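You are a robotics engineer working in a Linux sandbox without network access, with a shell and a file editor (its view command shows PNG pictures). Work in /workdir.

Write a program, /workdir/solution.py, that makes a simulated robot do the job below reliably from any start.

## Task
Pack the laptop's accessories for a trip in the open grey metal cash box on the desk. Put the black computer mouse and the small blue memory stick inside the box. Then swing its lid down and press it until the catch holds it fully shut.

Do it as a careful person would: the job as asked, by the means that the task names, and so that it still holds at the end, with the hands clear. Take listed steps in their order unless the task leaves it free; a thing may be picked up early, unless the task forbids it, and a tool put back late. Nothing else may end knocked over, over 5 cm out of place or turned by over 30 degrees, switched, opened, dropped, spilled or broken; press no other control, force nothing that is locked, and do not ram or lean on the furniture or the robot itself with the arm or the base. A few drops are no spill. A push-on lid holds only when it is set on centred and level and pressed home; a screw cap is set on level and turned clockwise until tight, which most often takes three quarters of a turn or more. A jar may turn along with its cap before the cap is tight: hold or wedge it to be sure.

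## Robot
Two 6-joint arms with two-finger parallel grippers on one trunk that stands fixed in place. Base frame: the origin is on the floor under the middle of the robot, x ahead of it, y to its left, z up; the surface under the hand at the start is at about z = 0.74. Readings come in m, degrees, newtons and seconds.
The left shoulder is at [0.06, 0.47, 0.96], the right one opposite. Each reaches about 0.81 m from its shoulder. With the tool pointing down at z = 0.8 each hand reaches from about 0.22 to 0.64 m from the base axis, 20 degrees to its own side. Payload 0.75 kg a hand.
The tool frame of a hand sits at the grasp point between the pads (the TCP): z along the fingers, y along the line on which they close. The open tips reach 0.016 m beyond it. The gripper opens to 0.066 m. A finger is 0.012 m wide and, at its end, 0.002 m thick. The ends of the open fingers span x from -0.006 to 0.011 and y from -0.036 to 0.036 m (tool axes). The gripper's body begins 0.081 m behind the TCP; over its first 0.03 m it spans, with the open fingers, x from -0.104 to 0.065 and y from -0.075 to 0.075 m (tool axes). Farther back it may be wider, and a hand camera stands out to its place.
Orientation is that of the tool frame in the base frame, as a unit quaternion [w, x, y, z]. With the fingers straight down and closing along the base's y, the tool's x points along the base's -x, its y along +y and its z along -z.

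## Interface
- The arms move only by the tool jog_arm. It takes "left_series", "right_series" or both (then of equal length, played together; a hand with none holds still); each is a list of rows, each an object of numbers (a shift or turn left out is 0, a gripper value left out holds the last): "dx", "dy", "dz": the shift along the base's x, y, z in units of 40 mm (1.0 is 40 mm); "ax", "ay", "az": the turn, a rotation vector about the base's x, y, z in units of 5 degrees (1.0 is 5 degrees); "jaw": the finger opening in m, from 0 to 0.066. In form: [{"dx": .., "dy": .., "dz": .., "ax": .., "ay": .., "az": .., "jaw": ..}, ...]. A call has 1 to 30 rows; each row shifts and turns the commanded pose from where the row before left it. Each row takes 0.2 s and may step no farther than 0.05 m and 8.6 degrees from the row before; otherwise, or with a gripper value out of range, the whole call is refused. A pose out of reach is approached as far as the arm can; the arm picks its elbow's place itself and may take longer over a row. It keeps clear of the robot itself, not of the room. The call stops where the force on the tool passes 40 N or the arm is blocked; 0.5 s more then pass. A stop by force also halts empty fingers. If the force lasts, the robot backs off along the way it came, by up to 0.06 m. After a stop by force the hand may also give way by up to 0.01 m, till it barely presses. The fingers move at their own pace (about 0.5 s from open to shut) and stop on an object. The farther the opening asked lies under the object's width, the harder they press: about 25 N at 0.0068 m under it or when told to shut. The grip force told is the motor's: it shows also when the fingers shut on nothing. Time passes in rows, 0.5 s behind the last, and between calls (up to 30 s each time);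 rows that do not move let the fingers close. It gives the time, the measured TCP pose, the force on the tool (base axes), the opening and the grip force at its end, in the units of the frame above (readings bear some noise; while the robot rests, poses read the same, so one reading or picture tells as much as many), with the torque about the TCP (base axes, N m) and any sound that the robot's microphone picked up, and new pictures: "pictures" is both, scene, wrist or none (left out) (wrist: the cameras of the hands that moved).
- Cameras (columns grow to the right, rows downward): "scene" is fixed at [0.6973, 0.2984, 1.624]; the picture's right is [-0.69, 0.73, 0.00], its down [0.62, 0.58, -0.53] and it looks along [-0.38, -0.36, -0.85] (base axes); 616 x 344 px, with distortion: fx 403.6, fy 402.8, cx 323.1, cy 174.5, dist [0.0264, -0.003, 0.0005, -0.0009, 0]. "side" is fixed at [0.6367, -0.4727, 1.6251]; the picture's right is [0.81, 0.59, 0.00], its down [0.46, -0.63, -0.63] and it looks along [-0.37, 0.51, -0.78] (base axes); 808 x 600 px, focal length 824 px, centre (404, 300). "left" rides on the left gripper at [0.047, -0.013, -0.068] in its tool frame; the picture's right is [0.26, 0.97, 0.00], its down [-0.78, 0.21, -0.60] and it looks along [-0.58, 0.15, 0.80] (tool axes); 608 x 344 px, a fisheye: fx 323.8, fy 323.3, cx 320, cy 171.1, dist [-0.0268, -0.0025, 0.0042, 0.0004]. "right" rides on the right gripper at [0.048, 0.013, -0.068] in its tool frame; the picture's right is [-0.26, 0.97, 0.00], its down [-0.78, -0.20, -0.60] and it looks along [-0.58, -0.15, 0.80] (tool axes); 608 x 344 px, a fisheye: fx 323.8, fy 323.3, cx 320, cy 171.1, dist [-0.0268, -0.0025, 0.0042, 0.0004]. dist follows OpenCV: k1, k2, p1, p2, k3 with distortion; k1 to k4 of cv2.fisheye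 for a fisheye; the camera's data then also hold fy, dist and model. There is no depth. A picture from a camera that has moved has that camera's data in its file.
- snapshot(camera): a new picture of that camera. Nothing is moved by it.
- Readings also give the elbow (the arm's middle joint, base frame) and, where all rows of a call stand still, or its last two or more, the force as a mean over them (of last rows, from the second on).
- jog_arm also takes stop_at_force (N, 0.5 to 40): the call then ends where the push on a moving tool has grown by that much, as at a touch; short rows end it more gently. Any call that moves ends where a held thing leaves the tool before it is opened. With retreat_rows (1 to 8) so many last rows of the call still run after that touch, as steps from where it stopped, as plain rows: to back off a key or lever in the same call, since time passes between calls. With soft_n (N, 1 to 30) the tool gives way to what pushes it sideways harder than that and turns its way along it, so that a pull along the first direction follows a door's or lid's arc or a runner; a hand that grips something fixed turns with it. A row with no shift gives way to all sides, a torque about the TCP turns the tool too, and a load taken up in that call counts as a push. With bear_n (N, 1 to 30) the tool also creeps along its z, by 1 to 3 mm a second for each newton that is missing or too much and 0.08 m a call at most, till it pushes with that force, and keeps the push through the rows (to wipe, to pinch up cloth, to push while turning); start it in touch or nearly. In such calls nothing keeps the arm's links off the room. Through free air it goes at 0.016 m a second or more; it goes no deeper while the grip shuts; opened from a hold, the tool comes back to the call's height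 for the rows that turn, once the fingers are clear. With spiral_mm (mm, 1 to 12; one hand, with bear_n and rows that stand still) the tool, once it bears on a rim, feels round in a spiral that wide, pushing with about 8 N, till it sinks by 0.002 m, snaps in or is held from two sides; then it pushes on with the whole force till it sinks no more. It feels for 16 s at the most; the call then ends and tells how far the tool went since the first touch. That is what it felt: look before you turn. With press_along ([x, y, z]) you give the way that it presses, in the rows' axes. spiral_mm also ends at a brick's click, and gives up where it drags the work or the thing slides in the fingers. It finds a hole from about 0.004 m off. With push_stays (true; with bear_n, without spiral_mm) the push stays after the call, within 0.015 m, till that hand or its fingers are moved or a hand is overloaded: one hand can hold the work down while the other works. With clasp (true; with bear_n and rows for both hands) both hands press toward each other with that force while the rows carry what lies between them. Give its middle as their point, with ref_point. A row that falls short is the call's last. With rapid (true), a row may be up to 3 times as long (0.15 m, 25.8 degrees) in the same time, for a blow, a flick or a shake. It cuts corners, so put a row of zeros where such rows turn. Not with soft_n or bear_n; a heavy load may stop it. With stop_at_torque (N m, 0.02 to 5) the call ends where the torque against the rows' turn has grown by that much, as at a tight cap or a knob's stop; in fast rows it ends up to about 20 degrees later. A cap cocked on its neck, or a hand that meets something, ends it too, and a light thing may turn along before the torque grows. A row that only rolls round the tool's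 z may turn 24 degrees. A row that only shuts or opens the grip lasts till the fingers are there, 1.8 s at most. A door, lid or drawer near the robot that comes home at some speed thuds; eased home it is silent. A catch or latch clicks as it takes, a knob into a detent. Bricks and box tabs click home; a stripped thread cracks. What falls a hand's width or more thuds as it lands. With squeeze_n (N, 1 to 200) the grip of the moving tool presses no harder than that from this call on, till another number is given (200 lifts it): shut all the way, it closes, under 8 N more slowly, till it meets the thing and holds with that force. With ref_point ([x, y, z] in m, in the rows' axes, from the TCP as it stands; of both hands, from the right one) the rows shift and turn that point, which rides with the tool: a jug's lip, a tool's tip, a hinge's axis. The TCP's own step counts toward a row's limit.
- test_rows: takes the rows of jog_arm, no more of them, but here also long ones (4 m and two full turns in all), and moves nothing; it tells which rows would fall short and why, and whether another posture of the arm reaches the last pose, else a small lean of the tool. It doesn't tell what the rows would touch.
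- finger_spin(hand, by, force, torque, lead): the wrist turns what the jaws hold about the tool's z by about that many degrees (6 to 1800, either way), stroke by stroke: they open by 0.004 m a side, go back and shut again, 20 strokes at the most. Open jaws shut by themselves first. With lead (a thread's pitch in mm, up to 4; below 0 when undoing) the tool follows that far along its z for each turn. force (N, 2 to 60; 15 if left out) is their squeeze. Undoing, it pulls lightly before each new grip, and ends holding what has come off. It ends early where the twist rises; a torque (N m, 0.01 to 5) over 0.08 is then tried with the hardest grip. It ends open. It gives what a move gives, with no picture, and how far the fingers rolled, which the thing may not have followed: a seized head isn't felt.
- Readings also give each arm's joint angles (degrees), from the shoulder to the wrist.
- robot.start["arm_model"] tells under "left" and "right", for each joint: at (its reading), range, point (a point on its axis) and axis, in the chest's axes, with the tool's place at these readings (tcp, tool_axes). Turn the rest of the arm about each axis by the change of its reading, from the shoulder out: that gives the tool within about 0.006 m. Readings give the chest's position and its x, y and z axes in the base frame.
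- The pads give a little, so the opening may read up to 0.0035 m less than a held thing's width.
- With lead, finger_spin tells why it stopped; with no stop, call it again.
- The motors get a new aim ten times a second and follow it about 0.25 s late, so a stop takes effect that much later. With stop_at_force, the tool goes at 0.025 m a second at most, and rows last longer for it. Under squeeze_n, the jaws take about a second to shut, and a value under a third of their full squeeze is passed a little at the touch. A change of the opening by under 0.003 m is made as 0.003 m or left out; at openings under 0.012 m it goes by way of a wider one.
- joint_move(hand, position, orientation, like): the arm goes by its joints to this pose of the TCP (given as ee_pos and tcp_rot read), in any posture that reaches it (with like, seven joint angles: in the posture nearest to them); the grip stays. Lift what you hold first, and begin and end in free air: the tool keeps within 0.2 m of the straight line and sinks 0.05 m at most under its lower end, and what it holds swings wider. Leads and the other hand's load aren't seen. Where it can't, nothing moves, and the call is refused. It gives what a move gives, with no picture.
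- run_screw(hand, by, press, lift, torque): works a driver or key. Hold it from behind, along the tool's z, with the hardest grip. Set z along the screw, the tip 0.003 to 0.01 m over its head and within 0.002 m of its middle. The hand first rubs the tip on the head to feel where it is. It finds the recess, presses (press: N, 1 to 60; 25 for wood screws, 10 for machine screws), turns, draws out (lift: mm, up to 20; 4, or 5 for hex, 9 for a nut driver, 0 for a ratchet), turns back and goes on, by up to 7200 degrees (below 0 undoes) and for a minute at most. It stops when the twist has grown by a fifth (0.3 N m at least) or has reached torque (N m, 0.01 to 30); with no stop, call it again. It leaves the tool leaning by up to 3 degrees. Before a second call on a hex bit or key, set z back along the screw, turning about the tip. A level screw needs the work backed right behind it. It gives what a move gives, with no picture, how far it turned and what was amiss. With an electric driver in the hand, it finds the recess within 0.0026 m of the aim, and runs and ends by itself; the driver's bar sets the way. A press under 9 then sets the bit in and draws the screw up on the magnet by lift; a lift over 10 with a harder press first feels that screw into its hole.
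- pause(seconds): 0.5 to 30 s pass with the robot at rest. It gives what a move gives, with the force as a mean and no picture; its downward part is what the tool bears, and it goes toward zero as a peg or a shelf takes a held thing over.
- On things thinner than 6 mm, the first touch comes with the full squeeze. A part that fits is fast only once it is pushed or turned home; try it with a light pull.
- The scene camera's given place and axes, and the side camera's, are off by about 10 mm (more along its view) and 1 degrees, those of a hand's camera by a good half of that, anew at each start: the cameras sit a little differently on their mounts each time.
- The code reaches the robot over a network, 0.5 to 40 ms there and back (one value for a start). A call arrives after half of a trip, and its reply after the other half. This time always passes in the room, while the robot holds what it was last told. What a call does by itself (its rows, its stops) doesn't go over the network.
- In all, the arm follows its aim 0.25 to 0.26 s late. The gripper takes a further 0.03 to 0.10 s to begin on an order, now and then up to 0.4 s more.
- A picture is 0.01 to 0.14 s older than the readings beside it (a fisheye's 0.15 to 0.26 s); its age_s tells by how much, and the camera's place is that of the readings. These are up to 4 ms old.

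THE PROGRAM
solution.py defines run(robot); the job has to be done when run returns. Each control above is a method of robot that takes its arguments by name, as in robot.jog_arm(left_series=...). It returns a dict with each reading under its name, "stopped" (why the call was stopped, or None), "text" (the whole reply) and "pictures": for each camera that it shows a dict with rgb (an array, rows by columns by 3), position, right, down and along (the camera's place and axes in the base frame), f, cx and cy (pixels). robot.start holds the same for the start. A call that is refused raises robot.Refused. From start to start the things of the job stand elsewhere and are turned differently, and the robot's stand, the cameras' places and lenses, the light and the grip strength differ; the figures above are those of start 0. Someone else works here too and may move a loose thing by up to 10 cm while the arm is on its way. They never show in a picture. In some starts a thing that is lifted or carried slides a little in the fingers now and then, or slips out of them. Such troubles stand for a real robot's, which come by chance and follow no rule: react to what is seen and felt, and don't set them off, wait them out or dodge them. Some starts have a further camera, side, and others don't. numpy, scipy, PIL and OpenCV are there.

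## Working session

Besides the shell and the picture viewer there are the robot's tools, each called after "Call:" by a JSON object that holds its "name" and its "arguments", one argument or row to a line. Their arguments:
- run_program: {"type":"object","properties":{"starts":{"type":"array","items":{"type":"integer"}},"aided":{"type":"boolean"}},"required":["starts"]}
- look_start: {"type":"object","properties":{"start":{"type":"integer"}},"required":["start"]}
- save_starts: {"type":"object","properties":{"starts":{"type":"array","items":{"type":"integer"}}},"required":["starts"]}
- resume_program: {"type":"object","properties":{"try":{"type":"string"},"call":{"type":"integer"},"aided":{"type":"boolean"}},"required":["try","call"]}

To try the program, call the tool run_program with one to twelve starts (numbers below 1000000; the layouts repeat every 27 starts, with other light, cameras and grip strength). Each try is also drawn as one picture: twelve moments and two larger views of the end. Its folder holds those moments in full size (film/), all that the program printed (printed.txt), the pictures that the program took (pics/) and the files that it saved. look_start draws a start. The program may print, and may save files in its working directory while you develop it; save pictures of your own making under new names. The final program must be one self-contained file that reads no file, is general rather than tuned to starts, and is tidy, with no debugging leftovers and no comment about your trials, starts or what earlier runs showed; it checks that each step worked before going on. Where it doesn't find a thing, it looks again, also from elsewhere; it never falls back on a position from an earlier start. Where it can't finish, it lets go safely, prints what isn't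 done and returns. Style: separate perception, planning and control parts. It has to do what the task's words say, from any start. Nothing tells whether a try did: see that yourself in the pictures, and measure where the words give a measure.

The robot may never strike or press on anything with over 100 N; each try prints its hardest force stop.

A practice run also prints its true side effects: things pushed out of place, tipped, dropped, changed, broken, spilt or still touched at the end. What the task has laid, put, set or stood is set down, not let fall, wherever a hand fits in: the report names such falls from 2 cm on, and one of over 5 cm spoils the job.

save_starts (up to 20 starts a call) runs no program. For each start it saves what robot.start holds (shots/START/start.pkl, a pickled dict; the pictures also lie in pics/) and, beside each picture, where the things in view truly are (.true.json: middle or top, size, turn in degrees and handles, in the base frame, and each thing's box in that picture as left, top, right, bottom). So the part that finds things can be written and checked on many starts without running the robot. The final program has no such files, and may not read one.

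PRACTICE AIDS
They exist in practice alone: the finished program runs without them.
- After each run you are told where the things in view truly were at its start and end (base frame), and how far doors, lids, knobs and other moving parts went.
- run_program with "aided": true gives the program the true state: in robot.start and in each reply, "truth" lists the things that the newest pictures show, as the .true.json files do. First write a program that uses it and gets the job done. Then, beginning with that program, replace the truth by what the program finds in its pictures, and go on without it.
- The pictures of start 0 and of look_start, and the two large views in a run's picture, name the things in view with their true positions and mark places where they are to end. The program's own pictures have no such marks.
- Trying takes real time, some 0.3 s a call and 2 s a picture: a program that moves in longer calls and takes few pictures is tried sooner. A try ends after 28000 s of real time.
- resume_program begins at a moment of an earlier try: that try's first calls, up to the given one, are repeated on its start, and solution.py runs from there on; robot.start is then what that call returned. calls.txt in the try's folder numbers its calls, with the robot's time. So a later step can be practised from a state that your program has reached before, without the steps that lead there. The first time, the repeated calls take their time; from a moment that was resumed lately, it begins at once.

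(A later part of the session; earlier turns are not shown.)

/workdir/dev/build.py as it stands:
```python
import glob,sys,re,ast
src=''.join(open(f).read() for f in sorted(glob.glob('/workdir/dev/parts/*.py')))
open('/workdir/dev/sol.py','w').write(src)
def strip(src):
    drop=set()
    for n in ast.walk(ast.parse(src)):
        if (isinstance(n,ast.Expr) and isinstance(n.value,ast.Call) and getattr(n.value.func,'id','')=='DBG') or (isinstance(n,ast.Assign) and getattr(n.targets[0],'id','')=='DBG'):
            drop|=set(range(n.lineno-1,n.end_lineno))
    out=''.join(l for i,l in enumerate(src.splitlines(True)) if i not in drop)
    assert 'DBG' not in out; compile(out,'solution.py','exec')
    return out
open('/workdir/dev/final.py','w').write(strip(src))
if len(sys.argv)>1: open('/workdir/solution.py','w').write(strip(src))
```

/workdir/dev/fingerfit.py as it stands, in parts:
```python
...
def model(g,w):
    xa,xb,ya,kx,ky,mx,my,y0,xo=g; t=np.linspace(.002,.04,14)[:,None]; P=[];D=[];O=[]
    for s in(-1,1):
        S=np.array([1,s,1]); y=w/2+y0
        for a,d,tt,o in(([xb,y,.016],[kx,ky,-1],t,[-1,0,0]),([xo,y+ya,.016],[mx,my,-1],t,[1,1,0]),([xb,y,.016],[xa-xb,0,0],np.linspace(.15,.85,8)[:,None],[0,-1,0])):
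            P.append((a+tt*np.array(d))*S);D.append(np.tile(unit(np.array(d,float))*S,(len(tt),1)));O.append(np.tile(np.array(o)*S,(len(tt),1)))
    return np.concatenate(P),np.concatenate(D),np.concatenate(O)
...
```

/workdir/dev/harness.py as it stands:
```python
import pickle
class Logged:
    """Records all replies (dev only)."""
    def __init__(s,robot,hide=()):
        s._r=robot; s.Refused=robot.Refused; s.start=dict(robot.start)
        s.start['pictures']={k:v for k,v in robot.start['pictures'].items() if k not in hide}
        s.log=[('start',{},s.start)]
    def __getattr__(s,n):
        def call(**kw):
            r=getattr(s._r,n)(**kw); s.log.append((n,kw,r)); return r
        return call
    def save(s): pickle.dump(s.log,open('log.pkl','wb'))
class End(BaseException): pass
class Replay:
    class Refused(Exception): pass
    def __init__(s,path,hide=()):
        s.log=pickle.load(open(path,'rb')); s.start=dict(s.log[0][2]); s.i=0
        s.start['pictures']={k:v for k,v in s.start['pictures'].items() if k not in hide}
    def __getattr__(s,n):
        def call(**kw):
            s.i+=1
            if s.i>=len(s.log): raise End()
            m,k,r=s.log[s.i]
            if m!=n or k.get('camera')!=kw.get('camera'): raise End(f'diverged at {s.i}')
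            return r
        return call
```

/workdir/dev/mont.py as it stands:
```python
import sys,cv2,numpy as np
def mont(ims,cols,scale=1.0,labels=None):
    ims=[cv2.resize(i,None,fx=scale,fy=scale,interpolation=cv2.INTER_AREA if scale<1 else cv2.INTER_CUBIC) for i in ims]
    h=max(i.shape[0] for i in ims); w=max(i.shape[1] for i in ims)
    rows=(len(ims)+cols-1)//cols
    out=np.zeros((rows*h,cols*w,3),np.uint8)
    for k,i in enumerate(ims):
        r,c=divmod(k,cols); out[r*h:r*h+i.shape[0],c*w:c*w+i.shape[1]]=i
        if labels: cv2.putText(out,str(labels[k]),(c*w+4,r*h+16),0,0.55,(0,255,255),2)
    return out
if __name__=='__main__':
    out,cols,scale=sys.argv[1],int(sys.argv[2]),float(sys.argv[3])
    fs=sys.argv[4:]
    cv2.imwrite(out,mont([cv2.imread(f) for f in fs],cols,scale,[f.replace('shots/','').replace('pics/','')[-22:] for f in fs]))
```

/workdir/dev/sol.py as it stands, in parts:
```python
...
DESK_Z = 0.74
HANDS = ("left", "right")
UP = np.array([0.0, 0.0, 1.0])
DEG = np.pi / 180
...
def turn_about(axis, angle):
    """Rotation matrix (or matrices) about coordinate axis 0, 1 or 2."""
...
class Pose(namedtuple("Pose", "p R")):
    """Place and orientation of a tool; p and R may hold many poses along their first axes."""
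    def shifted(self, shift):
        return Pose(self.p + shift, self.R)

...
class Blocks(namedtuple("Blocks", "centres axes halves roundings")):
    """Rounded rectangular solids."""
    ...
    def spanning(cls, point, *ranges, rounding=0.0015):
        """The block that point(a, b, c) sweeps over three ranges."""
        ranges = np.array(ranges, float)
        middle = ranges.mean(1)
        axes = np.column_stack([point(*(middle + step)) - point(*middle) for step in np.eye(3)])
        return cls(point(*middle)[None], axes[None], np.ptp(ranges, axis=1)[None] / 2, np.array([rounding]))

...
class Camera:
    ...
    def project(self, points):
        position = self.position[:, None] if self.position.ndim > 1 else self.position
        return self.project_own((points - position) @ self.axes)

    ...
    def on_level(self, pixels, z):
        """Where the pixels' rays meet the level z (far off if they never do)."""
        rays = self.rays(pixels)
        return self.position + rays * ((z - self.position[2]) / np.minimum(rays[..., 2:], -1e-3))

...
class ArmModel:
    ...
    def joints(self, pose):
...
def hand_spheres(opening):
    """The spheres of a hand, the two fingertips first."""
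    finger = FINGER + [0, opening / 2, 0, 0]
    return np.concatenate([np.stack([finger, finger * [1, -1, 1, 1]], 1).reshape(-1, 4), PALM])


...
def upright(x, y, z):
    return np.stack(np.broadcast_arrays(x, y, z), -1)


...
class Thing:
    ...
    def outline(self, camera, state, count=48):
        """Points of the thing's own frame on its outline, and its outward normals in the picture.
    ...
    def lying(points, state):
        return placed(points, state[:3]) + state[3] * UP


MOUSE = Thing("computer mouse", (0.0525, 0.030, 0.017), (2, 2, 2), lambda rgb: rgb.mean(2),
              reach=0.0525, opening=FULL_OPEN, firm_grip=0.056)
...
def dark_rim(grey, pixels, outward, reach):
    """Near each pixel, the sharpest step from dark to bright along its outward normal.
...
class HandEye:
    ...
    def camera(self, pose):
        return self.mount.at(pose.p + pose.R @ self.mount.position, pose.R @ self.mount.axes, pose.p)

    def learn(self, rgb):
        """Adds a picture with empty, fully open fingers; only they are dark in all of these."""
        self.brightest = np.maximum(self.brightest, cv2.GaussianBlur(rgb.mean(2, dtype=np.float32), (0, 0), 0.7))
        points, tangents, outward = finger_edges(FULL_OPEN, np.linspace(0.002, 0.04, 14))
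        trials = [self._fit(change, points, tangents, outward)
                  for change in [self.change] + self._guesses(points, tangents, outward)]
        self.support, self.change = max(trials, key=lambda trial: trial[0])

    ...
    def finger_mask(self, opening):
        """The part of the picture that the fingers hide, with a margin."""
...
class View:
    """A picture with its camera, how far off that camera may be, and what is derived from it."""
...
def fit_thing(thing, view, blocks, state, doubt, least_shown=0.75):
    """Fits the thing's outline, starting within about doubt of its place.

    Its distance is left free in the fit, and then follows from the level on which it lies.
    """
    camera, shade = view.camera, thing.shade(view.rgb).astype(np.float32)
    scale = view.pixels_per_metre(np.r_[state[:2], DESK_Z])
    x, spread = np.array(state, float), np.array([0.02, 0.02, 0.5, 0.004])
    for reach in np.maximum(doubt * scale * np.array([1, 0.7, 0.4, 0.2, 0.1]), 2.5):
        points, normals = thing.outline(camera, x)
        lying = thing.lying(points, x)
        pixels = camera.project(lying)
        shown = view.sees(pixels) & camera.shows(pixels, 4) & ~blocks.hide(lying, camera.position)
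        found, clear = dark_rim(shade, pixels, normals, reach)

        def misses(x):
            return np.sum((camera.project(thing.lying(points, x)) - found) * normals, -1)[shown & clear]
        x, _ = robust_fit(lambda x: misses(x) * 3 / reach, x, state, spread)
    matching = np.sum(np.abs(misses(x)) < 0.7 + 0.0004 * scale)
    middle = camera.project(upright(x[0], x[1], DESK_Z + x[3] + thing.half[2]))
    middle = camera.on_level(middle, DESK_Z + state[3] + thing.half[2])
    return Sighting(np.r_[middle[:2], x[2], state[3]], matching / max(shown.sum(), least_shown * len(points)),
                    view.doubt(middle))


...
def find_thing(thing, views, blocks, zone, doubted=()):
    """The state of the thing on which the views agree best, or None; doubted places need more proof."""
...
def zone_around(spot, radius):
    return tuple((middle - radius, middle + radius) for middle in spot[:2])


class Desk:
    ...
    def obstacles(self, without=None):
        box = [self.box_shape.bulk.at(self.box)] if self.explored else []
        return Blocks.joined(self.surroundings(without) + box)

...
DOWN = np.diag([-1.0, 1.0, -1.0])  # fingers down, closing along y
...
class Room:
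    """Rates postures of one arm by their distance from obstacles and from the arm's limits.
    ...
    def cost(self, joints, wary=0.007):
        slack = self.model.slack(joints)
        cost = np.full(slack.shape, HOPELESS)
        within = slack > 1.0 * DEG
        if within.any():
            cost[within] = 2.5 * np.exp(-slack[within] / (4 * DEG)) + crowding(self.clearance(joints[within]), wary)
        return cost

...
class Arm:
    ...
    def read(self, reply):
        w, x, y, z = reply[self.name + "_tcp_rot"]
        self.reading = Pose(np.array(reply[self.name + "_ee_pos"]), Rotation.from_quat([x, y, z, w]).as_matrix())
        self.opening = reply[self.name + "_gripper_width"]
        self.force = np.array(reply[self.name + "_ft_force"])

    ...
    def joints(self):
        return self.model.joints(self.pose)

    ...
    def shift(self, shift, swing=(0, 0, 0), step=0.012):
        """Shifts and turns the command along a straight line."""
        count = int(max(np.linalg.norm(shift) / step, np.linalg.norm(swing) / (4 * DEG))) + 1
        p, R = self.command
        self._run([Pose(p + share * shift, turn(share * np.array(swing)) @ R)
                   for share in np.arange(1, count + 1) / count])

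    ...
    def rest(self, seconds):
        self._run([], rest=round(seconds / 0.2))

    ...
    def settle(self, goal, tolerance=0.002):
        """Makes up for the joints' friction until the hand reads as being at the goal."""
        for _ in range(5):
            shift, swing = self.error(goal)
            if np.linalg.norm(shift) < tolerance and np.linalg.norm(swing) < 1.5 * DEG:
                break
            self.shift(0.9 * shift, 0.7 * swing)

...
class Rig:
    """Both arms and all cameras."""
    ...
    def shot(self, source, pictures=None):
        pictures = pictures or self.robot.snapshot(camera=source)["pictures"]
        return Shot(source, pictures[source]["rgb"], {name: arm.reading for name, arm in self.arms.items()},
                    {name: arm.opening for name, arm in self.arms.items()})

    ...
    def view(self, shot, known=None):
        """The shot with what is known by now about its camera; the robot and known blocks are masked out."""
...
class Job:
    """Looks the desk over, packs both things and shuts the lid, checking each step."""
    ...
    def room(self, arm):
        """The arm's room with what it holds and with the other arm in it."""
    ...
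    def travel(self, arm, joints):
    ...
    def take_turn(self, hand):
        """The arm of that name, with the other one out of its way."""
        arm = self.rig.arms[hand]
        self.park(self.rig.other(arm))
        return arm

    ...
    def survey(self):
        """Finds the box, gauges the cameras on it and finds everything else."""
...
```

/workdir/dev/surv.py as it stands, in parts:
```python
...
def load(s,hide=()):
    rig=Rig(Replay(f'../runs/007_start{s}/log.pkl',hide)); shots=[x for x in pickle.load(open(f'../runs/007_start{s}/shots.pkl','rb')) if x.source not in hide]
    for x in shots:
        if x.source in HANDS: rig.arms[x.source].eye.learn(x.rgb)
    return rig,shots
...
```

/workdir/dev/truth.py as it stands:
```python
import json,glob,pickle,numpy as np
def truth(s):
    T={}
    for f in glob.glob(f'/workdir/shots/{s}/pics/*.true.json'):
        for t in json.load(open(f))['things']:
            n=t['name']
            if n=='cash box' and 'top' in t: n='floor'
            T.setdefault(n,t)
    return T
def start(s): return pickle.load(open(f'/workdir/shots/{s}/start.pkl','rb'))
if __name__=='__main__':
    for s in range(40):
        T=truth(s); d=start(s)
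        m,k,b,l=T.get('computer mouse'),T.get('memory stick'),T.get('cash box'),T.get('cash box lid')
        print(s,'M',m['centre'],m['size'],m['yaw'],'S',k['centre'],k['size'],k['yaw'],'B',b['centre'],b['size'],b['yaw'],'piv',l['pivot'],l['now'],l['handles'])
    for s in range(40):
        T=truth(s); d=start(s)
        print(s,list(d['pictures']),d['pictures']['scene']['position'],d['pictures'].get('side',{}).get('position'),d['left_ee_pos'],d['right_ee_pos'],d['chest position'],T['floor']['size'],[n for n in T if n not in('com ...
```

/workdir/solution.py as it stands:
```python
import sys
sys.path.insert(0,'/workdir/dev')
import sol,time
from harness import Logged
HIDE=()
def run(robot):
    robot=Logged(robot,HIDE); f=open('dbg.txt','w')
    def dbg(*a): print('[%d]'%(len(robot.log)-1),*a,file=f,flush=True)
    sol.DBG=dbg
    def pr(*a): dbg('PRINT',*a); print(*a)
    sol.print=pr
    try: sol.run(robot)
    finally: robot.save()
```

View /workdir/pics/log.png

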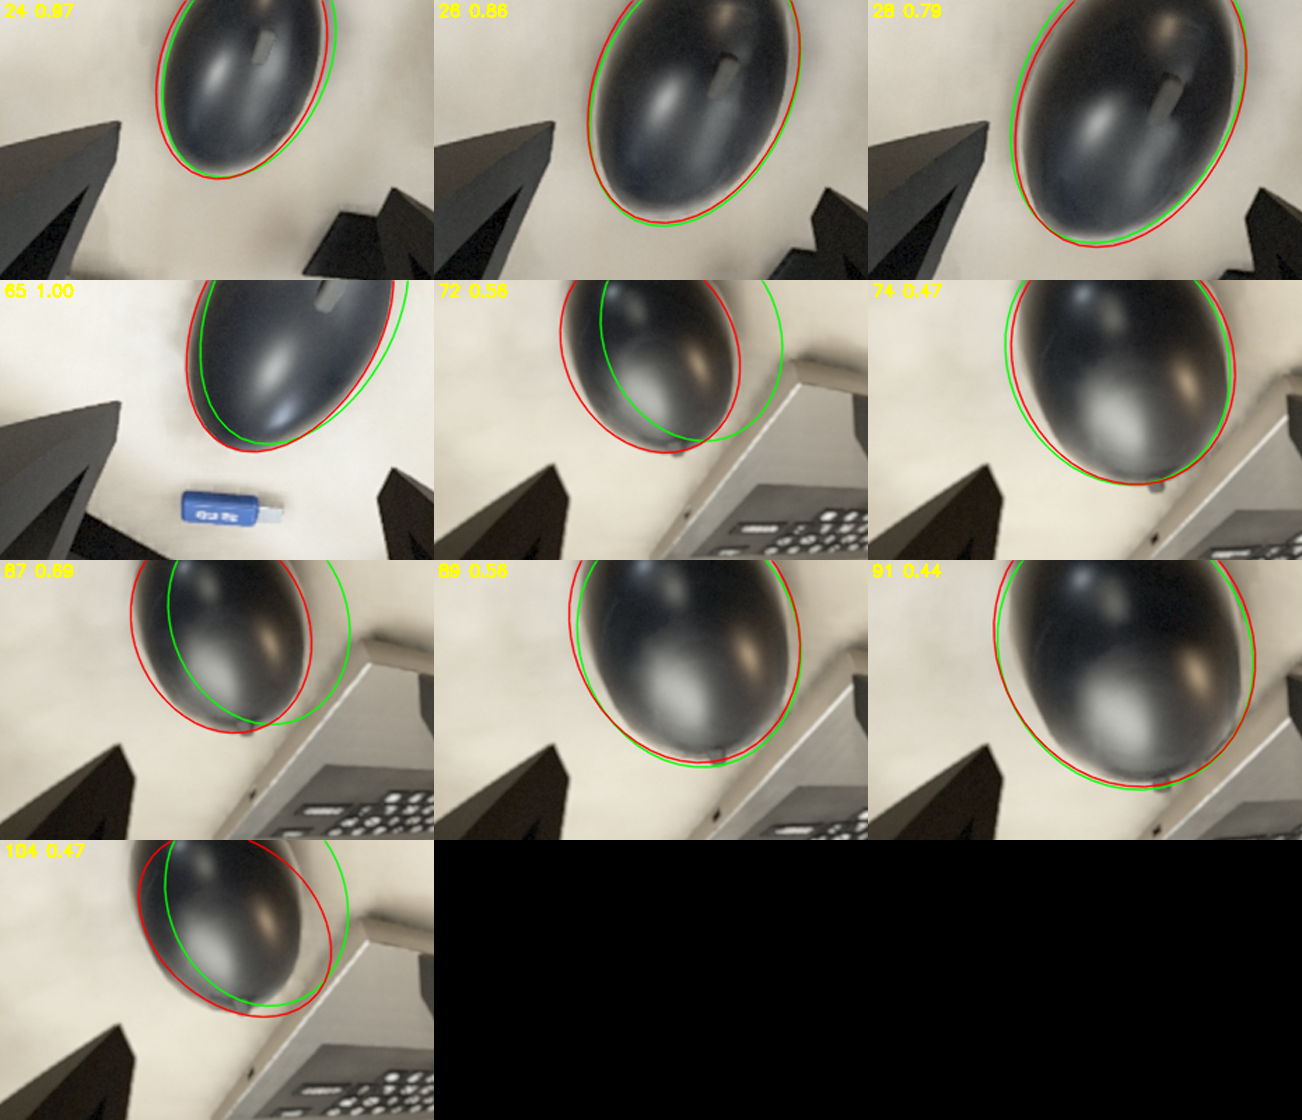

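```bash
cd /workdir/dev && cat > closeset.py <<'EOF'
"""collect close looks (view, expected) straight from logs"""
import sys,pickle,glob,numpy as np
from sol import *
cases=[]
for d in sorted(glob.glob('../runs/0*/log.pkl')):
    if not any(k in d for k in ('009_','011_','012_','013_','014_','016_')): continue
    log=pickle.load(open(d,'rb'))
    class R: start=log[0][2]
    rig=Rig(R); k0=0
    for n,k,r in log[:20]:
        for h in HANDS:
            if h in r.get('pictures',{}): rig.arms[h].eye.learn(r['pictures'][h]['rgb'])
    for i,(n,k,r) in enumerate(log):
        if n=='jog_arm':
            h='left' if 'left_series' in k else 'right'; rig.arms[h].read(r)
        if n=='snapshot' and k['camera'] in HANDS and k0<14:
            arm=rig.arms[k['camera']]; p,Rm=arm.pose
            if p[2]<.86 and arm.opening>.064:
                c=p+Rm[:,2]*(.757-p[2])/Rm[2,2]; yaw=np.arctan2(Rm[1,1],Rm[0,1])+np.pi/2
                cam=arm.eye.camera(arm.pose)
                cases.append((d[8:-8],i,r['pictures'][arm.name]['rgb'],cam,arm.eye.finger_mask(arm.opening),np.r_[c[:2],yaw,0],np.degrees(np.arcsin(Rm[2,0])))); k0+=1
pickle.dump(cases,open('close.pkl','wb')); print(len(cases))
EOF
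python closeset.py
cat > closetest.py <<'EOF'
import pickle,sys
from sol import *
import sol
cases=pickle.load(open('close.pkl','rb'))
far=Blocks.spanning(upright,(5,6),(5,6),(0,1))
out=[]
for name,i,rgb,cam,hid,exp,pitch in cases:
    v=View('left',rgb,cam,(1*DEG,.004),hid)
    s=fit_thing(MOUSE,v,far,exp,0.4*.03,.55)
    st=find_thing(MOUSE,[v],far,zone_around(exp,.14))
    d=(s.state-exp); c,sn=np.cos(exp[2]),np.sin(exp[2])
    out.append((name,i,pitch,s.support,(d[0]*c+d[1]*sn)*1e3,(-d[0]*sn+d[1]*c)*1e3,d[2]/DEG,-1 if st is None else np.linalg.norm(st[:2]-s.state[:2])*1e3))
pickle.dump(out,open(sys.argv[1],'wb'))
EOF
python closetest.py c_old.pkl
python - <<'EOF'
import re
p='/workdir/dev/parts/24_things.py'; s=open(p).read()
s=s.replace('''    x, spread = np.array(state, float), np.array([0.02, 0.02, 0.5, 0.004])
    for reach in np.maximum(doubt * scale * np.array([1, 0.7, 0.4, 0.2, 0.1]), 2.5):
''','''    blur = max(0.035 * thing.half[1] * scale, 1)  # in pixels; a glossy rim mirrors the desk
    x, spread = np.array(state, float), np.array([0.02, 0.02, 0.5, 0.004])
    for reach in np.maximum(doubt * scale * np.array([1.3, 1, 0.7, 0.4, 0.2, 0.1]), 2.5 * blur):
''')
s=s.replace("dark_rim(shade, pixels, normals, reach)","dark_rim(shade, pixels, blur * normals, reach / blur)")
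s=s.replace("< 0.7 + 0.0004 * scale)","< 0.7 * blur + 0.0004 * scale)")
open(p,'w').write(s)
EOF
python build.py; python closetest.py c_new.pkl
python - <<'EOF'
import pickle,numpy as np
a,b=(pickle.load(open('/workdir/dev/'+f,'rb')) for f in('c_old.pkl','c_new.pkl'))
for x,y in zip(a,b):
    if min(x[3],y[3])<.75 or abs(x[5]-y[5])>.7 or abs(x[6]-y[6])>2: print('%s %d p%.0f'%x[:3],' old %.2f %.1f %.1f %.1f f%.0f'%x[3:],' | new %.2f %.1f %.1f %.1f f%.0f'%y[3:])
print(np.median([x[3] for x in a]),np.median([x[3] for x in b]))
EOF
```

```text
168
009_start54 25 p-4  old 0.15 4.9 -8.3 16.1 f-1  | new 0.09 5.5 -6.3 1.3 f-1
009_start54 34 p28  old 0.38 2.7 0.1 -9.0 f10  | new 0.73 8.4 -1.7 -3.5 f4
009_start59 29 p-13  old 0.71 11.5 1.3 -2.3 f-1  | new 0.96 11.8 1.3 -2.2 f0
009_start59 64 p-13  old 0.00 -0.0 -0.0 0.0 f-1  | new 0.00 -0.0 -0.0 0.0 f-1
009_start59 117 p-21  old 0.69 10.2 2.1 5.1 f-1  | new 0.93 10.1 2.1 4.9 f0
009_start76 26 p-13  old 0.00 -0.0 -0.0 0.0 f-1  | new 0.00 -0.0 -0.0 0.0 f-1
009_start78 26 p-18  old 0.00 -0.0 0.0 0.0 f-1  | new 0.07 -2.9 7.8 0.1 f-1
011_start60 26 p14  old 0.00 -0.0 -0.0 0.0 f-1  | new 0.06 9.2 4.4 -6.2 f-1
011_start60 38 p-14  old 0.49 -2.6 -6.1 8.3 f-1  | new 0.54 -3.0 -6.0 9.1 f-1
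011_start60 40 p-14  old 0.57 -4.2 -3.0 6.4 f-1  | new 0.58 -4.3 -3.0 6.7 f-1
011_start60 77 p14  old 0.74 3.2 2.3 1.7 f4  | new 0.97 -0.2 0.3 -2.0 f0
011_start60 79 p14  old 0.97 2.4 -0.7 -1.9 f0  | new 0.80 5.4 0.9 1.9 f3
011_start61 24 p-12  old 0.73 -5.3 1.8 4.2 f-1  | new 0.85 -5.5 1.9 4.2 f0
011_start61 27 p-12  old 0.59 0.4 0.7 1.9 f-1  | new 0.82 0.7 0.9 1.5 f0
011_start61 78 p-16  old 0.70 6.8 -0.9 0.0 f-1  | new 0.92 6.8 -0.9 -0.6 f0
011_start91 23 p8  old 0.68 6.0 6.5 2.9 f-1  | new 0.68 5.8 6.5 3.3 f-1
011_start91 26 p8  old 0.58 6.5 3.4 0.0 f6  | new 0.65 6.7 3.5 1.0 f-1
011_start91 28 p8  old 0.53 1.6 -0.2 0.6 f8  | new 1.00 -5.1 -3.9 -7.6 f0
011_start91 67 p31  old 0.38 6.9 5.3 11.8 f-1  | new 0.56 3.3 2.8 5.8 f-1
011_start91 76 p31  old 0.62 -3.8 5.2 5.0 f-1  | new 0.64 -3.7 5.2 4.7 f-1
011_start91 81 p31  old 1.00 4.7 0.7 -3.4 f-1  | new 0.70 3.4 0.2 -0.4 f-1
012_start43 77 p-6  old 0.72 1.8 -0.6 0.2 f0  | new 0.97 3.0 -0.2 -1.5 f0
012_start52 95 p-18  old 0.68 -1.1 -2.3 0.7 f-1  | new 0.84 -1.1 -2.3 1.1 f0
012_start52 97 p-18  old 0.56 -0.5 -5.0 1.4 f-1  | new 0.84 -0.1 -5.1 1.9 f0
012_start53 72 p-15  old 0.74 7.9 -0.1 -2.6 f-1  | new 1.00 7.7 -0.3 -2.7 f0
013_start43 26 p-7  old 0.00 -0.0 -0.0 0.0 f-1  | new 0.05 5.0 -19.4 -6.6 f-1
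013_start43 37 p-7  old 0.55 -7.3 -4.9 13.2 f-1  | new 0.63 -7.3 -5.0 13.4 f-1
013_start43 43 p-6  old 0.71 1.1 0.8 -3.4 f-1  | new 0.85 0.8 0.5 -3.8 f-1
013_start43 70 p-15  old 1.00 6.4 -2.6 5.2 f-1  | new 0.66 12.8 -5.7 -1.1 f-1
013_start43 72 p-15  old 0.73 5.0 -0.4 -1.3 f-1  | new 0.76 4.9 -0.4 -1.7 f-1
013_start43 75 p-14  old 0.70 -2.6 1.3 -1.6 f-1  | new 0.81 -2.9 1.3 -2.1 f0
013_start43 126 p14  old 0.49 -0.0 3.6 -2.4 f-1  | new 1.00 11.0 1.9 10.1 f0
013_start43 133 p14  old 0.85 7.1 -0.3 -1.1 f-1  | new 0.87 13.2 3.6 5.2 f-1
013_start43 137 p15  old 1.00 -0.9 1.4 -2.6 f-1  | new 0.79 5.7 5.7 5.6 f-1
014_start52 147 p-18  old 0.66 -2.0 -3.3 2.0 f-1  | new 0.89 -1.7 -3.4 1.9 f0
014_start52 149 p-18  old 0.67 1.9 0.7 0.8 f-1  | new 0.97 2.1 0.6 0.6 f0
016_start108 72 p-28  old 0.45 -5.2 7.5 12.4 f11  | new 0.83 4.1 13.2 -2.1 f0
016_start108 74 p-28  old 0.71 5.2 -0.4 -0.2 f-1  | new 0.88 4.6 -0.4 -0.2 f0
016_start108 87 p-28  old 0.39 -4.4 6.2 11.7 f11  | new 0.97 5.4 11.4 -2.9 f0
016_start108 89 p-28  old 0.68 7.9 0.2 -0.3 f-1  | new 0.97 8.4 0.2 -0.7 f0
016_start108 91 p-28  old 0.38 0.4 -5.7 11.4 f-1  | new 0.82 7.5 -1.2 0.3 f0
016_start108 104 p-28  old 0.42 -3.1 7.1 11.0 f-1  | new 0.94 6.8 12.1 -3.2 f0
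016_start108 137 p-28  old 0.38 -1.6 7.6 13.2 f11  | new 0.97 8.4 12.9 -3.4 f0
016_start108 180 p-28  old 0.45 -3.6 6.0 11.9 f11  | new 0.97 6.6 11.2 -2.7 f0
016_start108 221 p-28  old 0.38 -3.3 6.4 13.5 f12  | new 0.85 8.1 12.3 -2.6 f0
016_start108 224 p-28  old 0.73 8.4 -0.5 1.1 f-1  | new 0.91 9.1 -0.5 1.1 f0
0.9213995943204868 1.0
```

```bash
cd /workdir/dev && cat > closeshow.py <<'EOF'
import pickle,sys
from sol import *
from mont import mont
cases=pickle.load(open('close.pkl','rb'))
far=Blocks.spanning(upright,(5,6),(5,6),(0,1))
ims=[];lab=[]
for name,i,rgb,cam,hid,exp,pitch in cases:
    if f'{name[:3]}_{name[9:]}_{i}' not in sys.argv[1:]: continue
    v=View('left',rgb,cam,(1*DEG,.004),hid)
    s=fit_thing(MOUSE,v,far,exp,0.4*.03,.55)
    im=((rgb[...,::-1]/255.)**.6*255).astype(np.uint8).copy()
    for st,col in((exp,(0,255,0)),(s.state,(0,0,255))):
        p,_=MOUSE.outline(cam,st); cv2.polylines(im,[(cam.project(MOUSE.lying(p,st))*8).astype(np.int32)],True,col,1,cv2.LINE_AA,3)
    ims.append(im[:220,150:480]); lab.append('%s %d %.2f'%(name[9:],i,s.support))
cv2.imwrite('/workdir/pics/log.png',mont(ims,4,1.0,lab))
EOF
python closeshow.py 009_54_34 011_60_38 011_60_40 011_60_79 011_91_23 011_91_26 011_91_28 011_91_67 011_91_76 011_91_81 013_43_37 013_43_70 013_43_72 013_43_126 013_43_133 013_43_137
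```

```text
(no output)
```

View /workdir/pics/log.png

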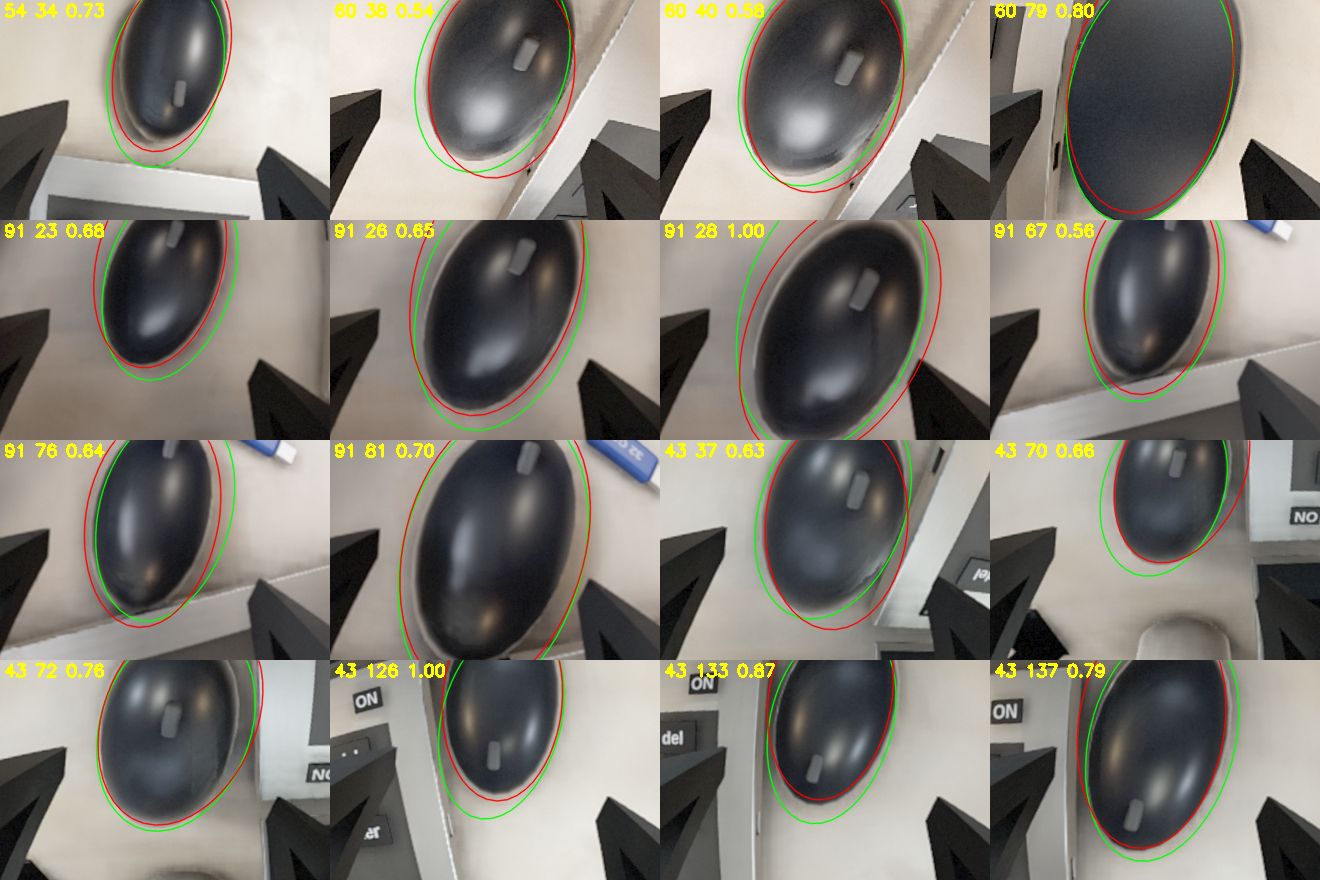

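```bash
cd /workdir/dev && cat > closesize.py <<'EOF'
import pickle,sys,inspect
from sol import *
import sol
src=inspect.getsource(fit_thing).replace("0.02, 0.02, 0.5, 0.004","0.02, 0.02, 0.5, 0.015").replace("    middle = camera.project(upright","    sol.LAST=x.copy()\n    middle = camera.project(upright")
exec(src)
cases=pickle.load(open('close.pkl','rb'))
far=Blocks.spanning(upright,(5,6),(5,6),(0,1)); last=None
for name,i,rgb,cam,hid,exp,pitch in cases:
    v=View('left',rgb,cam,(1*DEG,.004),hid)
    best=None
    for lev in(0,-.012):
        e=exp.copy(); c=cam.on_level(cam.project(np.r_[e[:2],.757]),.757+lev); e[:2]=c[:2]; e[3]=lev
        s=fit_thing(MOUSE,v,far,e,0.4*.03,.55)
        if best is None or s.support>best[0]: best=s.support,sol.LAST
    if best[0]<.8: continue
    x=best[1]; h=cam.position[2]-.757
    if name!=last: print('\n',name,end=': '); last=name
    print('%d(h%.0f p%.0f %.1f)'%(i,h*1e3,pitch,x[3]*1e3),end=' ')
EOF
python closesize.py; echo; python - <<'EOF'
import sys; sys.path.insert(0,'/workdir/dev')
from truth import *
print({tuple(truth(s)['computer mouse']['size']) for s in range(40) if 'computer mouse' in truth(s)})
EOF
```

```text
 009_start54: 23(h159 p-4 -9.3) 34(h166 p28 -14.2) 37(h128 p28 -12.1) 39(h117 p28 -11.8) 79(h148 p31 1.9) 
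 009_start55: 23(h148 p26 -10.3) 26(h103 p26 -7.8) 28(h96 p26 -8.1) 71(h121 p24 -0.5) 
 009_start59: 23(h143 p-13 -8.5) 26(h102 p-13 -7.5) 29(h89 p-13 -8.4) 61(h143 p-14 -12.0) 76(h160 p13 -12.7) 79(h120 p14 -14.2) 81(h101 p13 -17.8) 112(h132 p-20 -17.9) 115(h89 p-22 -14.6) 117(h80 p-21 -14.0) 149(h152 p29 -19.7) 152(h105 p29 -14.8) 154(h97 p30 -15.4) 
 009_start64: 23(h169 p8 -12.6) 27(h127 p7 -10.4) 29(h113 p8 -10.0) 70(h155 p6 -5.0) 73(h162 p30 -12.9) 77(h122 p30 -9.4) 79(h114 p30 -11.0) 118(h135 p30 -0.3) 
 009_start76: 23(h141 p-13 -11.8) 34(h161 p3 -7.6) 37(h118 p3 -6.4) 39(h108 p3 -7.9) 80(h143 p1 -0.1) 
 009_start78: 23(h145 p-18 -5.0) 38(h149 p-10 -10.4) 41(h106 p-9 -8.0) 44(h94 p-10 -6.4) 93(h131 p-8 0.1) 
 011_start103: 23(h148 p-6 -11.5) 26(h114 p-6 -11.1) 29(h97 p-6 -11.3) 67(h150 p-7 -15.9) 73(h114 p-6 -9.3) 76(h102 p-6 -12.1) 154(h149 p-8 -10.8) 157(h114 p-7 -9.6) 160(h99 p-6 -8.4) 199(h124 p-8 6.6) 
 011_start56: 24(h167 p30 -5.0) 27(h137 p31 -9.5) 30(h125 p31 -9.6) 71(h143 p28 -0.1) 
 011_start59: 23(h154 p5 -14.3) 25(h124 p5 -15.3) 27(h108 p5 -14.7) 66(h121 p4 -1.7) 
 011_start60: 23(h162 p13 -13.9) 35(h140 p-14 -8.4) 38(h108 p-14 -8.8) 40(h98 p-14 -8.5) 72(h167 p14 17.3) 77(h133 p14 12.6) 79(h120 p14 12.7) 128(h144 p14 15.8) 
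 011_start61: 24(h141 p-12 -1.9) 27(h106 p-12 -2.1) 29(h94 p-12 -3.2) 68(h111 p-11 -0.4) 73(h135 p-16 -10.3) 76(h101 p-16 -6.8) 78(h86 p-16 -10.7) 132(h110 p-18 3.2) 
 011_start91: 23(h152 p8 -25.6) 26(h116 p8 -24.1) 28(h104 p8 -21.5) 64(h131 p7 -18.1) 67(h143 p31 -27.1) 76(h143 p31 -23.9) 79(h113 p31 -24.9) 81(h105 p31 -24.1) 117(h124 p29 -13.6) 
 012_start43: 23(h153 p-6 -13.9) 26(h120 p-7 -10.2) 28(h107 p-7 -11.9) 72(h150 p-6 -11.7) 75(h115 p-7 -9.0) 77(h102 p-6 -10.9) 99(h139 p-15 -15.6) 103(h102 p-14 -8.6) 105(h93 p-14 -12.1) 145(h151 p-6 -10.3) 148(h121 p-7 -11.7) 150(h106 p-7 -7.7) 187(h151 p-7 -10.8) 190(h116 p-6 -8.7) 
 012_start52: 24(h169 p10 -9.7) 27(h138 p10 -10.1) 29(h126 p10 -12.2) 67(h140 p-18 -3.3) 70(h107 p-18 -5.8) 72(h94 p-18 -3.3) 92(h140 p-18 -6.8) 95(h102 p-18 -4.9) 97(h89 p-18 -4.7) 134(h168 p10 -11.2) 137(h137 p11 -13.7) 140(h122 p10 -7.5) 162(h142 p-18 -4.4) 165(h104 p-18 -1.3) 
 012_start53: 24(h148 p-6 -8.2) 26(h115 p-7 -9.8) 28(h99 p-7 -8.6) 67(h133 p-14 -7.5) 70(h103 p-15 -10.7) 72(h90 p-15 -11.2) 114(h142 p-6 -2.4) 117(h110 p-7 -10.2) 120(h91 p-7 -8.2) 161(h146 p-6 -6.0) 164(h114 p-8 -9.6) 167(h97 p-7 -8.2) 213(h132 p-14 -7.9) 216(h103 p-15 -11.6) 
 013_start43: 23(h150 p-6 -12.2) 34(h148 p-6 -11.2) 43(h98 p-6 6.4) 75(h90 p-14 1.3) 126(h164 p14 -13.1) 133(h159 p14 -16.1) 137(h132 p15 -15.9) 139(h120 p15 1.4) 
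 014_start52: 23(h140 p-18 -6.1) 26(h106 p-18 -0.7) 28(h91 p-18 -4.2) 53(h141 p-18 -5.3) 55(h106 p-18 -6.3) 57(h91 p-18 -3.3) 85(h168 p10 -16.0) 88(h135 p10 -10.8) 90(h121 p10 -12.0) 143(h137 p-18 -6.9) 147(h104 p-18 -0.1) 149(h91 p-18 -4.7) 
 016_start108: 24(h148 p-13 -13.3) 26(h115 p-13 -13.3) 28(h102 p-13 -10.1) 65(h132 p-14 -2.9) 72(h112 p-28 -10.7) 74(h84 p-28 -8.7) 87(h111 p-28 -10.4) 89(h85 p-28 -11.6) 91(h71 p-28 -10.5) 104(h111 p-28 -11.8) 137(h112 p-28 -11.5) 180(h110 p-28 -11.6) 221(h111 p-28 -10.7) 224(h82 p-28 -9.6) 
{(0.105, 0.06, 0.034)}
```

```bash
cd /workdir && cat > solution.py <<'EOF'
import sys
sys.path.insert(0,'/workdir/dev')
from sol import *
import sol,pickle
from harness import Logged
def run(robot):
    robot=Logged(robot); job=Job(robot); job.survey(); out=[]
    st=job.desk.things[MOUSE]; got=[]
    for hand in HANDS:
        arm=job.take_turn(hand); room=job.room(arm); room=Room(arm.model,hand_spheres(.066),job.desk.obstacles())
        for rel in (90,270,0,180):
            if rel%180 in got: continue
            best=None
            for d in (.11,.13,.16):
              for pitch in (-30,-40,-50):
                for off in (-20,-10,0,10,20):
                    yaw=st[2]+rel*DEG
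                    R=turn_about(2,yaw+off*DEG)@DOWN@turn_about(1,pitch*DEG)
                    p=np.r_[st[:2]-d*np.array([np.cos(yaw),np.sin(yaw)]),DESK_Z+.045]
                    j=arm.model.joints(Pose(p,R)); c=room.cost(j[None])[0]+d*5+abs(off)*.01+(pitch+50)*.01
                    if best is None or c<best[0]: best=c,j,Pose(p,R)
            if best[0]>4: continue
            job.travel(arm,arm.model.joints(best[2].shifted(.07*UP))); arm.settle(best[2]); arm.rest(1)
            v=job.rig.view(job.rig.shot(hand)); s=job.rig.shot(hand)
            out.append((s.rgb,v.camera,st,rel)); got.append(rel%180); print(hand,rel,best[0])
            arm.shift(.08*UP)
    pickle.dump(out,open('side.pkl','wb'))
EOF
python - <<'EOF'
import sys; sys.path.insert(0,'/workdir/dev')
from truth import *
for s in range(27):
    T=truth(s); m=T['computer mouse']; print(s,np.round(m['centre'][:2],2),m['yaw'],end=' | ')
EOF
```

```text
0 [0.54 0.09] 85.0 | 1 [0.54 0.16] -107.0 | 2 [0.59 0.13] -157.0 | 3 [0.4  0.12] -83.0 | 4 [0.51 0.01] -139.0 | 5 [0.52 0.11] -78.0 | 6 [0.53 0.09] 177.0 | 7 [0.57 0.15] 130.0 | 8 [0.53 0.14] -5.0 | 9 [0.58 0.21] -123.0 | 10 [0.43 0.05] 153.0 | 11 [0.48 0.08] -172.0 | 12 [0.39 0.1 ] -82.0 | 13 [0.44 0.18] -3.0 | 14 [0.42 0.09] -164.0 | 15 [0.43 0.06] -1.0 | 16 [0.49 0.14] 176.0 | 17 [0.38 0.11] -73.0 | 18 [0.35 0.1 ] 7.0 | 19 [0.44 0.12] 78.0 | 20 [0.5  0.12] -84.0 | 21 [0.41 0.03] 144.0 | 22 [0.56 0.13] 158.0 | 23 [0.48 0.12] 14.0 | 24 [0.43 0.03] -8.0 | 25 [0.5  0.16] -106.0 | 26 [0.56 0.15] 175.0 | 
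```

Call:
{"name": "run_program", "arguments": {
  "starts": [3]
}}

```text
start 3: the program ran to its end; ended at 95 s after 37 calls; force stops 0; side effects: none; picture: runs/017_start3/film.png
truly, at the start (base frame, m): computer mouse middle [0.397, 0.119, 0.757], turned -83.0 degrees; cash box top [0.345, -0.083, 0.744], turned -175.0 degrees; memory stick middle [0.227, 0.134, 0.744], turned -31.0 degrees; cash box lid middle [0.355, -0.213, 0.874], turned to 105.0 degrees (shut 0.0, open 105.0); cash box middle [0.345, -0.083, 0.766], turned -175.0 degrees; laptop enter key middle [0.457, 0.242, 0.757], slid to -0.0 (shut 0.0, open 0.001); laptop period key middle [0.434, 0.288, 0.757], slid to -0.0 (shut 0.0, open 0.001); laptop semicolon key middle [0.457, 0.277, 0.757], slid to -0.0 (shut 0.0, open 0.001); laptop delete key middle [0.502, 0.238, 0.757], slid to -0.0 (shut 0.0, open 0.001); laptop comma key middle [0.434, 0.311, 0.757], slid to -0.0 (shut 0.0, open 0.001); laptop p key middle [0.479, 0.277, 0.757], slid to -0.0 (shut 0.0, open 0.001); laptop l key middle [0.457, 0.299, 0.757], slid to -0.0 (shut 0.0, open 0.001); laptop power button middle [0.532, 0.22, 0.757], slid to -0.0 (shut 0.0, open 0.001); laptop zero key middle [0.502, 0.277, 0.757], slid to -0.0 (shut 0.0, open 0.001); laptop o key middle [0.479, 0.299, 0.757], slid to -0.0 (shut 0.0, open 0.001); laptop m key middle [0.434, 0.333, 0.757], slid to -0.0 (shut 0.0, open 0.001)
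truly, at the end (base frame, m): computer mouse middle [0.345, 0.107, 0.757], turned -79.0 degrees; cash box top [0.345, -0.083, 0.744], turned -175.0 degrees; memory stick middle [0.227, 0.134, 0.744], turned -31.0 degrees; cash box lid middle [0.355, -0.213, 0.874], turned to 105.0 degrees (shut 0.0, open 105.0); document envelope middle [0.541, 0.774, 0.895], turned -91.0 degrees; report middle [0.554, 0.784, 0.885], turned -88.0 degrees; time book middle [0.553, 0.773, 0.875], turned -88.0 degrees; laptop shift key middle [0.434, 0.495, 0.757], slid to -0.0 (shut 0.0, open 0.001); tied cable hank middle [0.486, -0.726, 0.778], turned -29.0 degrees; laptop z key middle [0.434, 0.468, 0.757], slid to -0.0 (shut 0.0, open 0.001); stuffed envelope middle [0.546, 0.778, 0.843], turned -91.0 degrees; tied cable hank middle [0.42, -0.835, 0.763], turned -30.0 degrees
truly, parts that move: cash box lid turns from 0 (shut) to 105 (open) degrees: 105 at the start, 105 to 105 on the way, 105 at the end; laptop enter key slides from 0 (shut) to 1 (open) mm: -0 at the start, -0 to -0 on the way, -0 at the end; laptop period key slides from 0 (shut) to 1 (open) mm: -0 at the start, -0 to -0 on the way, -0 at the end; laptop semicolon key slides from 0 (shut) to 1 (open) mm: -0 at the start, -0 to -0 on the way, -0 at the end; laptop delete key slides from 0 (shut) to 1 (open) mm: -0 at the start, -0 to -0 on the way, -0 at the end; laptop comma key slides from 0 (shut) to 1 (open) mm: -0 at the start, -0 to -0 on the way, -0 at the end; laptop p key slides from 0 (shut) to 1 (open) mm: -0 at the start, -0 to -0 on the way, -0 at the end; laptop l key slides from 0 (shut) to 1 (open) mm: -0 at the start, -0 to -0 on the way, -0 at the end
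left 270 1.3105904662536485
left 180 1.2014328572060955
```

```bash
cd /workdir/dev && python - <<'EOF'
import pickle
from sol import *
from mont import mont
ims=[]
for rgb,cam,st,rel in pickle.load(open('../runs/017_start3/side.pkl','rb')):
    im=((rgb[...,::-1]/255.)**.5*255).astype(np.uint8).copy(); print(cam.position,st)
    ims.append(im)
cv2.imwrite('../pics/log.png',mont(ims,1,1.8))
EOF
```

```text
[0.2377714  0.07283656 0.8255428 ] [0.40385197 0.12287458 1.65785272 0.        ]
[0.37432867 0.30879494 0.79975097] [0.40385197 0.12287458 1.65785272 0.        ]
```

View /workdir/pics/log.png

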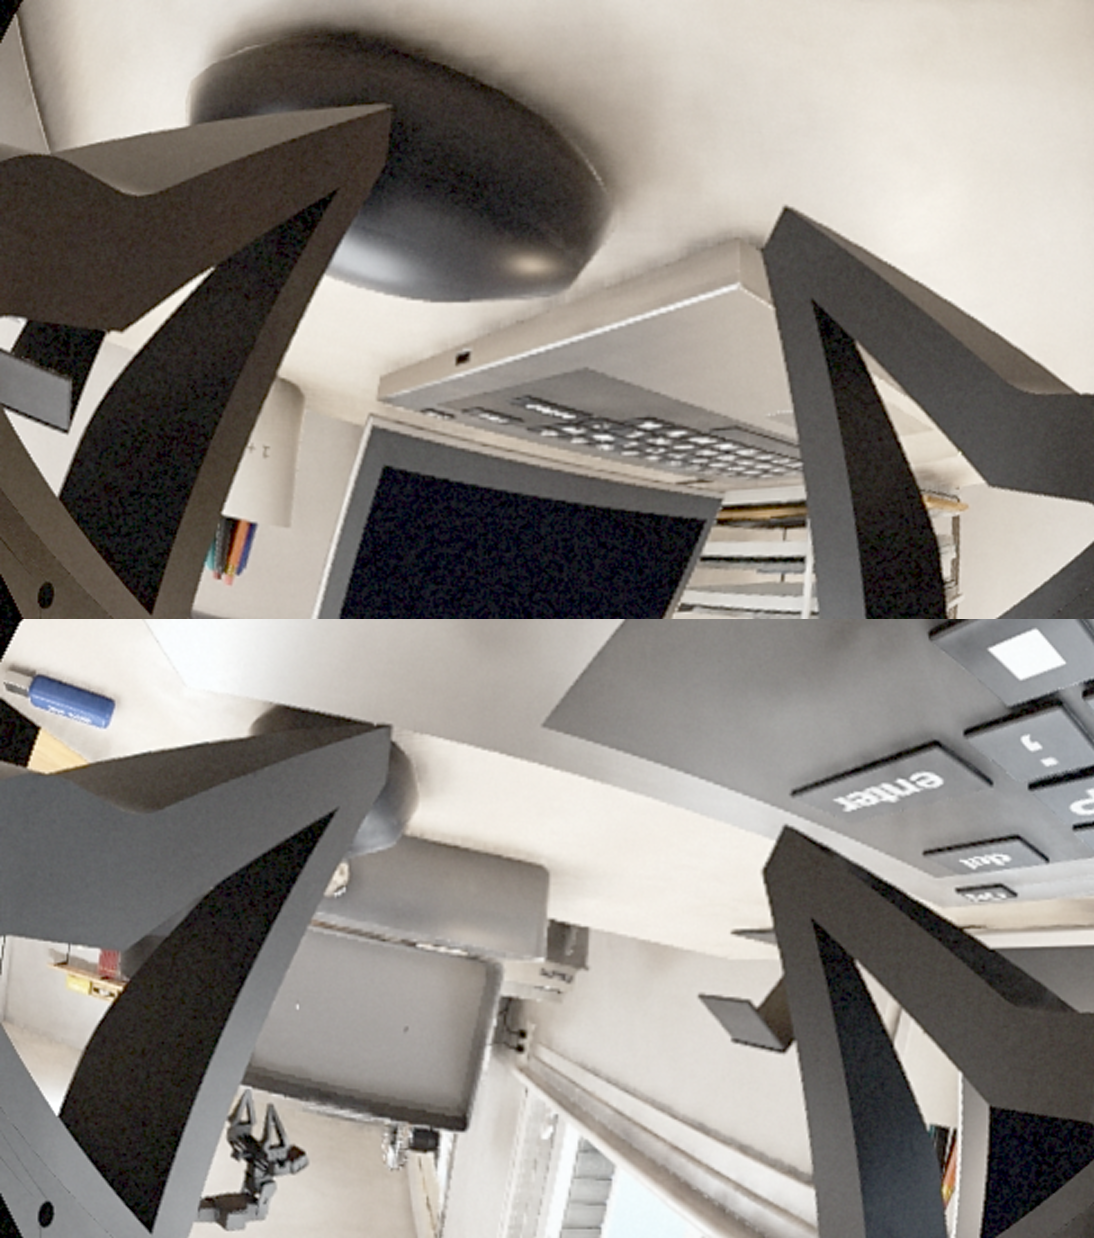

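```bash
cd /workdir/dev && cat > mouseprof.py <<'EOF'
import pickle
from sol import *
from mont import mont
rgb,cam,st,rel=pickle.load(open('../runs/017_start3/side.pkl','rb'))[0]
def surf(prof):
    a=np.arange(0,360,4)*DEG
    return np.concatenate([upright(.0525*s*np.cos(a),.03*s*np.sin(a),z) for z,s in prof])
t=np.linspace(0,np.pi/2,12)
models={'half':[(.034*np.sin(u),np.cos(u)) for u in t],'half5':[(0,.97)]+[(.006+.028*np.sin(u),np.cos(u)) for u in t],'half10':[(0,.9)]+[(.01+.024*np.sin(u),np.cos(u)) for u in t]}
far=Blocks.spanning(upright,(5,6),(5,6),(0,1))
log=pickle.load(open('../runs/017_start3/log.pkl','rb'))
class R: start=log[0][2]
rig=Rig(R)
for n,k,r in log[:20]:
    if 'left' in r.get('pictures',{}): rig.arms['left'].eye.learn(r['pictures']['left']['rgb'])
v=View('left',rgb,cam,(1*DEG,.004),rig.arms['left'].eye.finger_mask(.066)); ims=[]
for name,prof in models.items():
    MOUSE.surface=surf(prof)
    s=fit_thing(MOUSE,v,far,np.array([.352,.111,101*DEG,0]),.012,.55); print(name,s)
    im=((rgb[...,::-1]/255.)**.45*255).astype(np.uint8)[:190,90:360]; im=cv2.resize(im,None,fx=3,fy=3,interpolation=cv2.INTER_CUBIC)
    if not ims: ims.append(im[::-1,::-1].copy())
    p,_=MOUSE.outline(cam,s.state); cv2.polylines(im,[(((cam.project(MOUSE.lying(p,s.state))-[90,0])*3+1)*8).astype(np.int32)],True,(0,0,255),1,cv2.LINE_AA,3)
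    ims.append(im[::-1,::-1].copy())
cv2.imwrite('../pics/log.png',mont(ims,2,.85))
EOF
python mouseprof.py
```

```text
Traceback (most recent call last):
  File "/workdir/dev/mouseprof.py", line 11, in <module>
    log=pickle.load(open('../runs/017_start3/log.pkl','rb'))
                    ~~~~^^^^^^^^^^^^^^^^^^^^^^^^^^^^^^^^^^^
FileNotFoundError: [Errno 2] No such file or directory: '../runs/017_start3/log.pkl'
```

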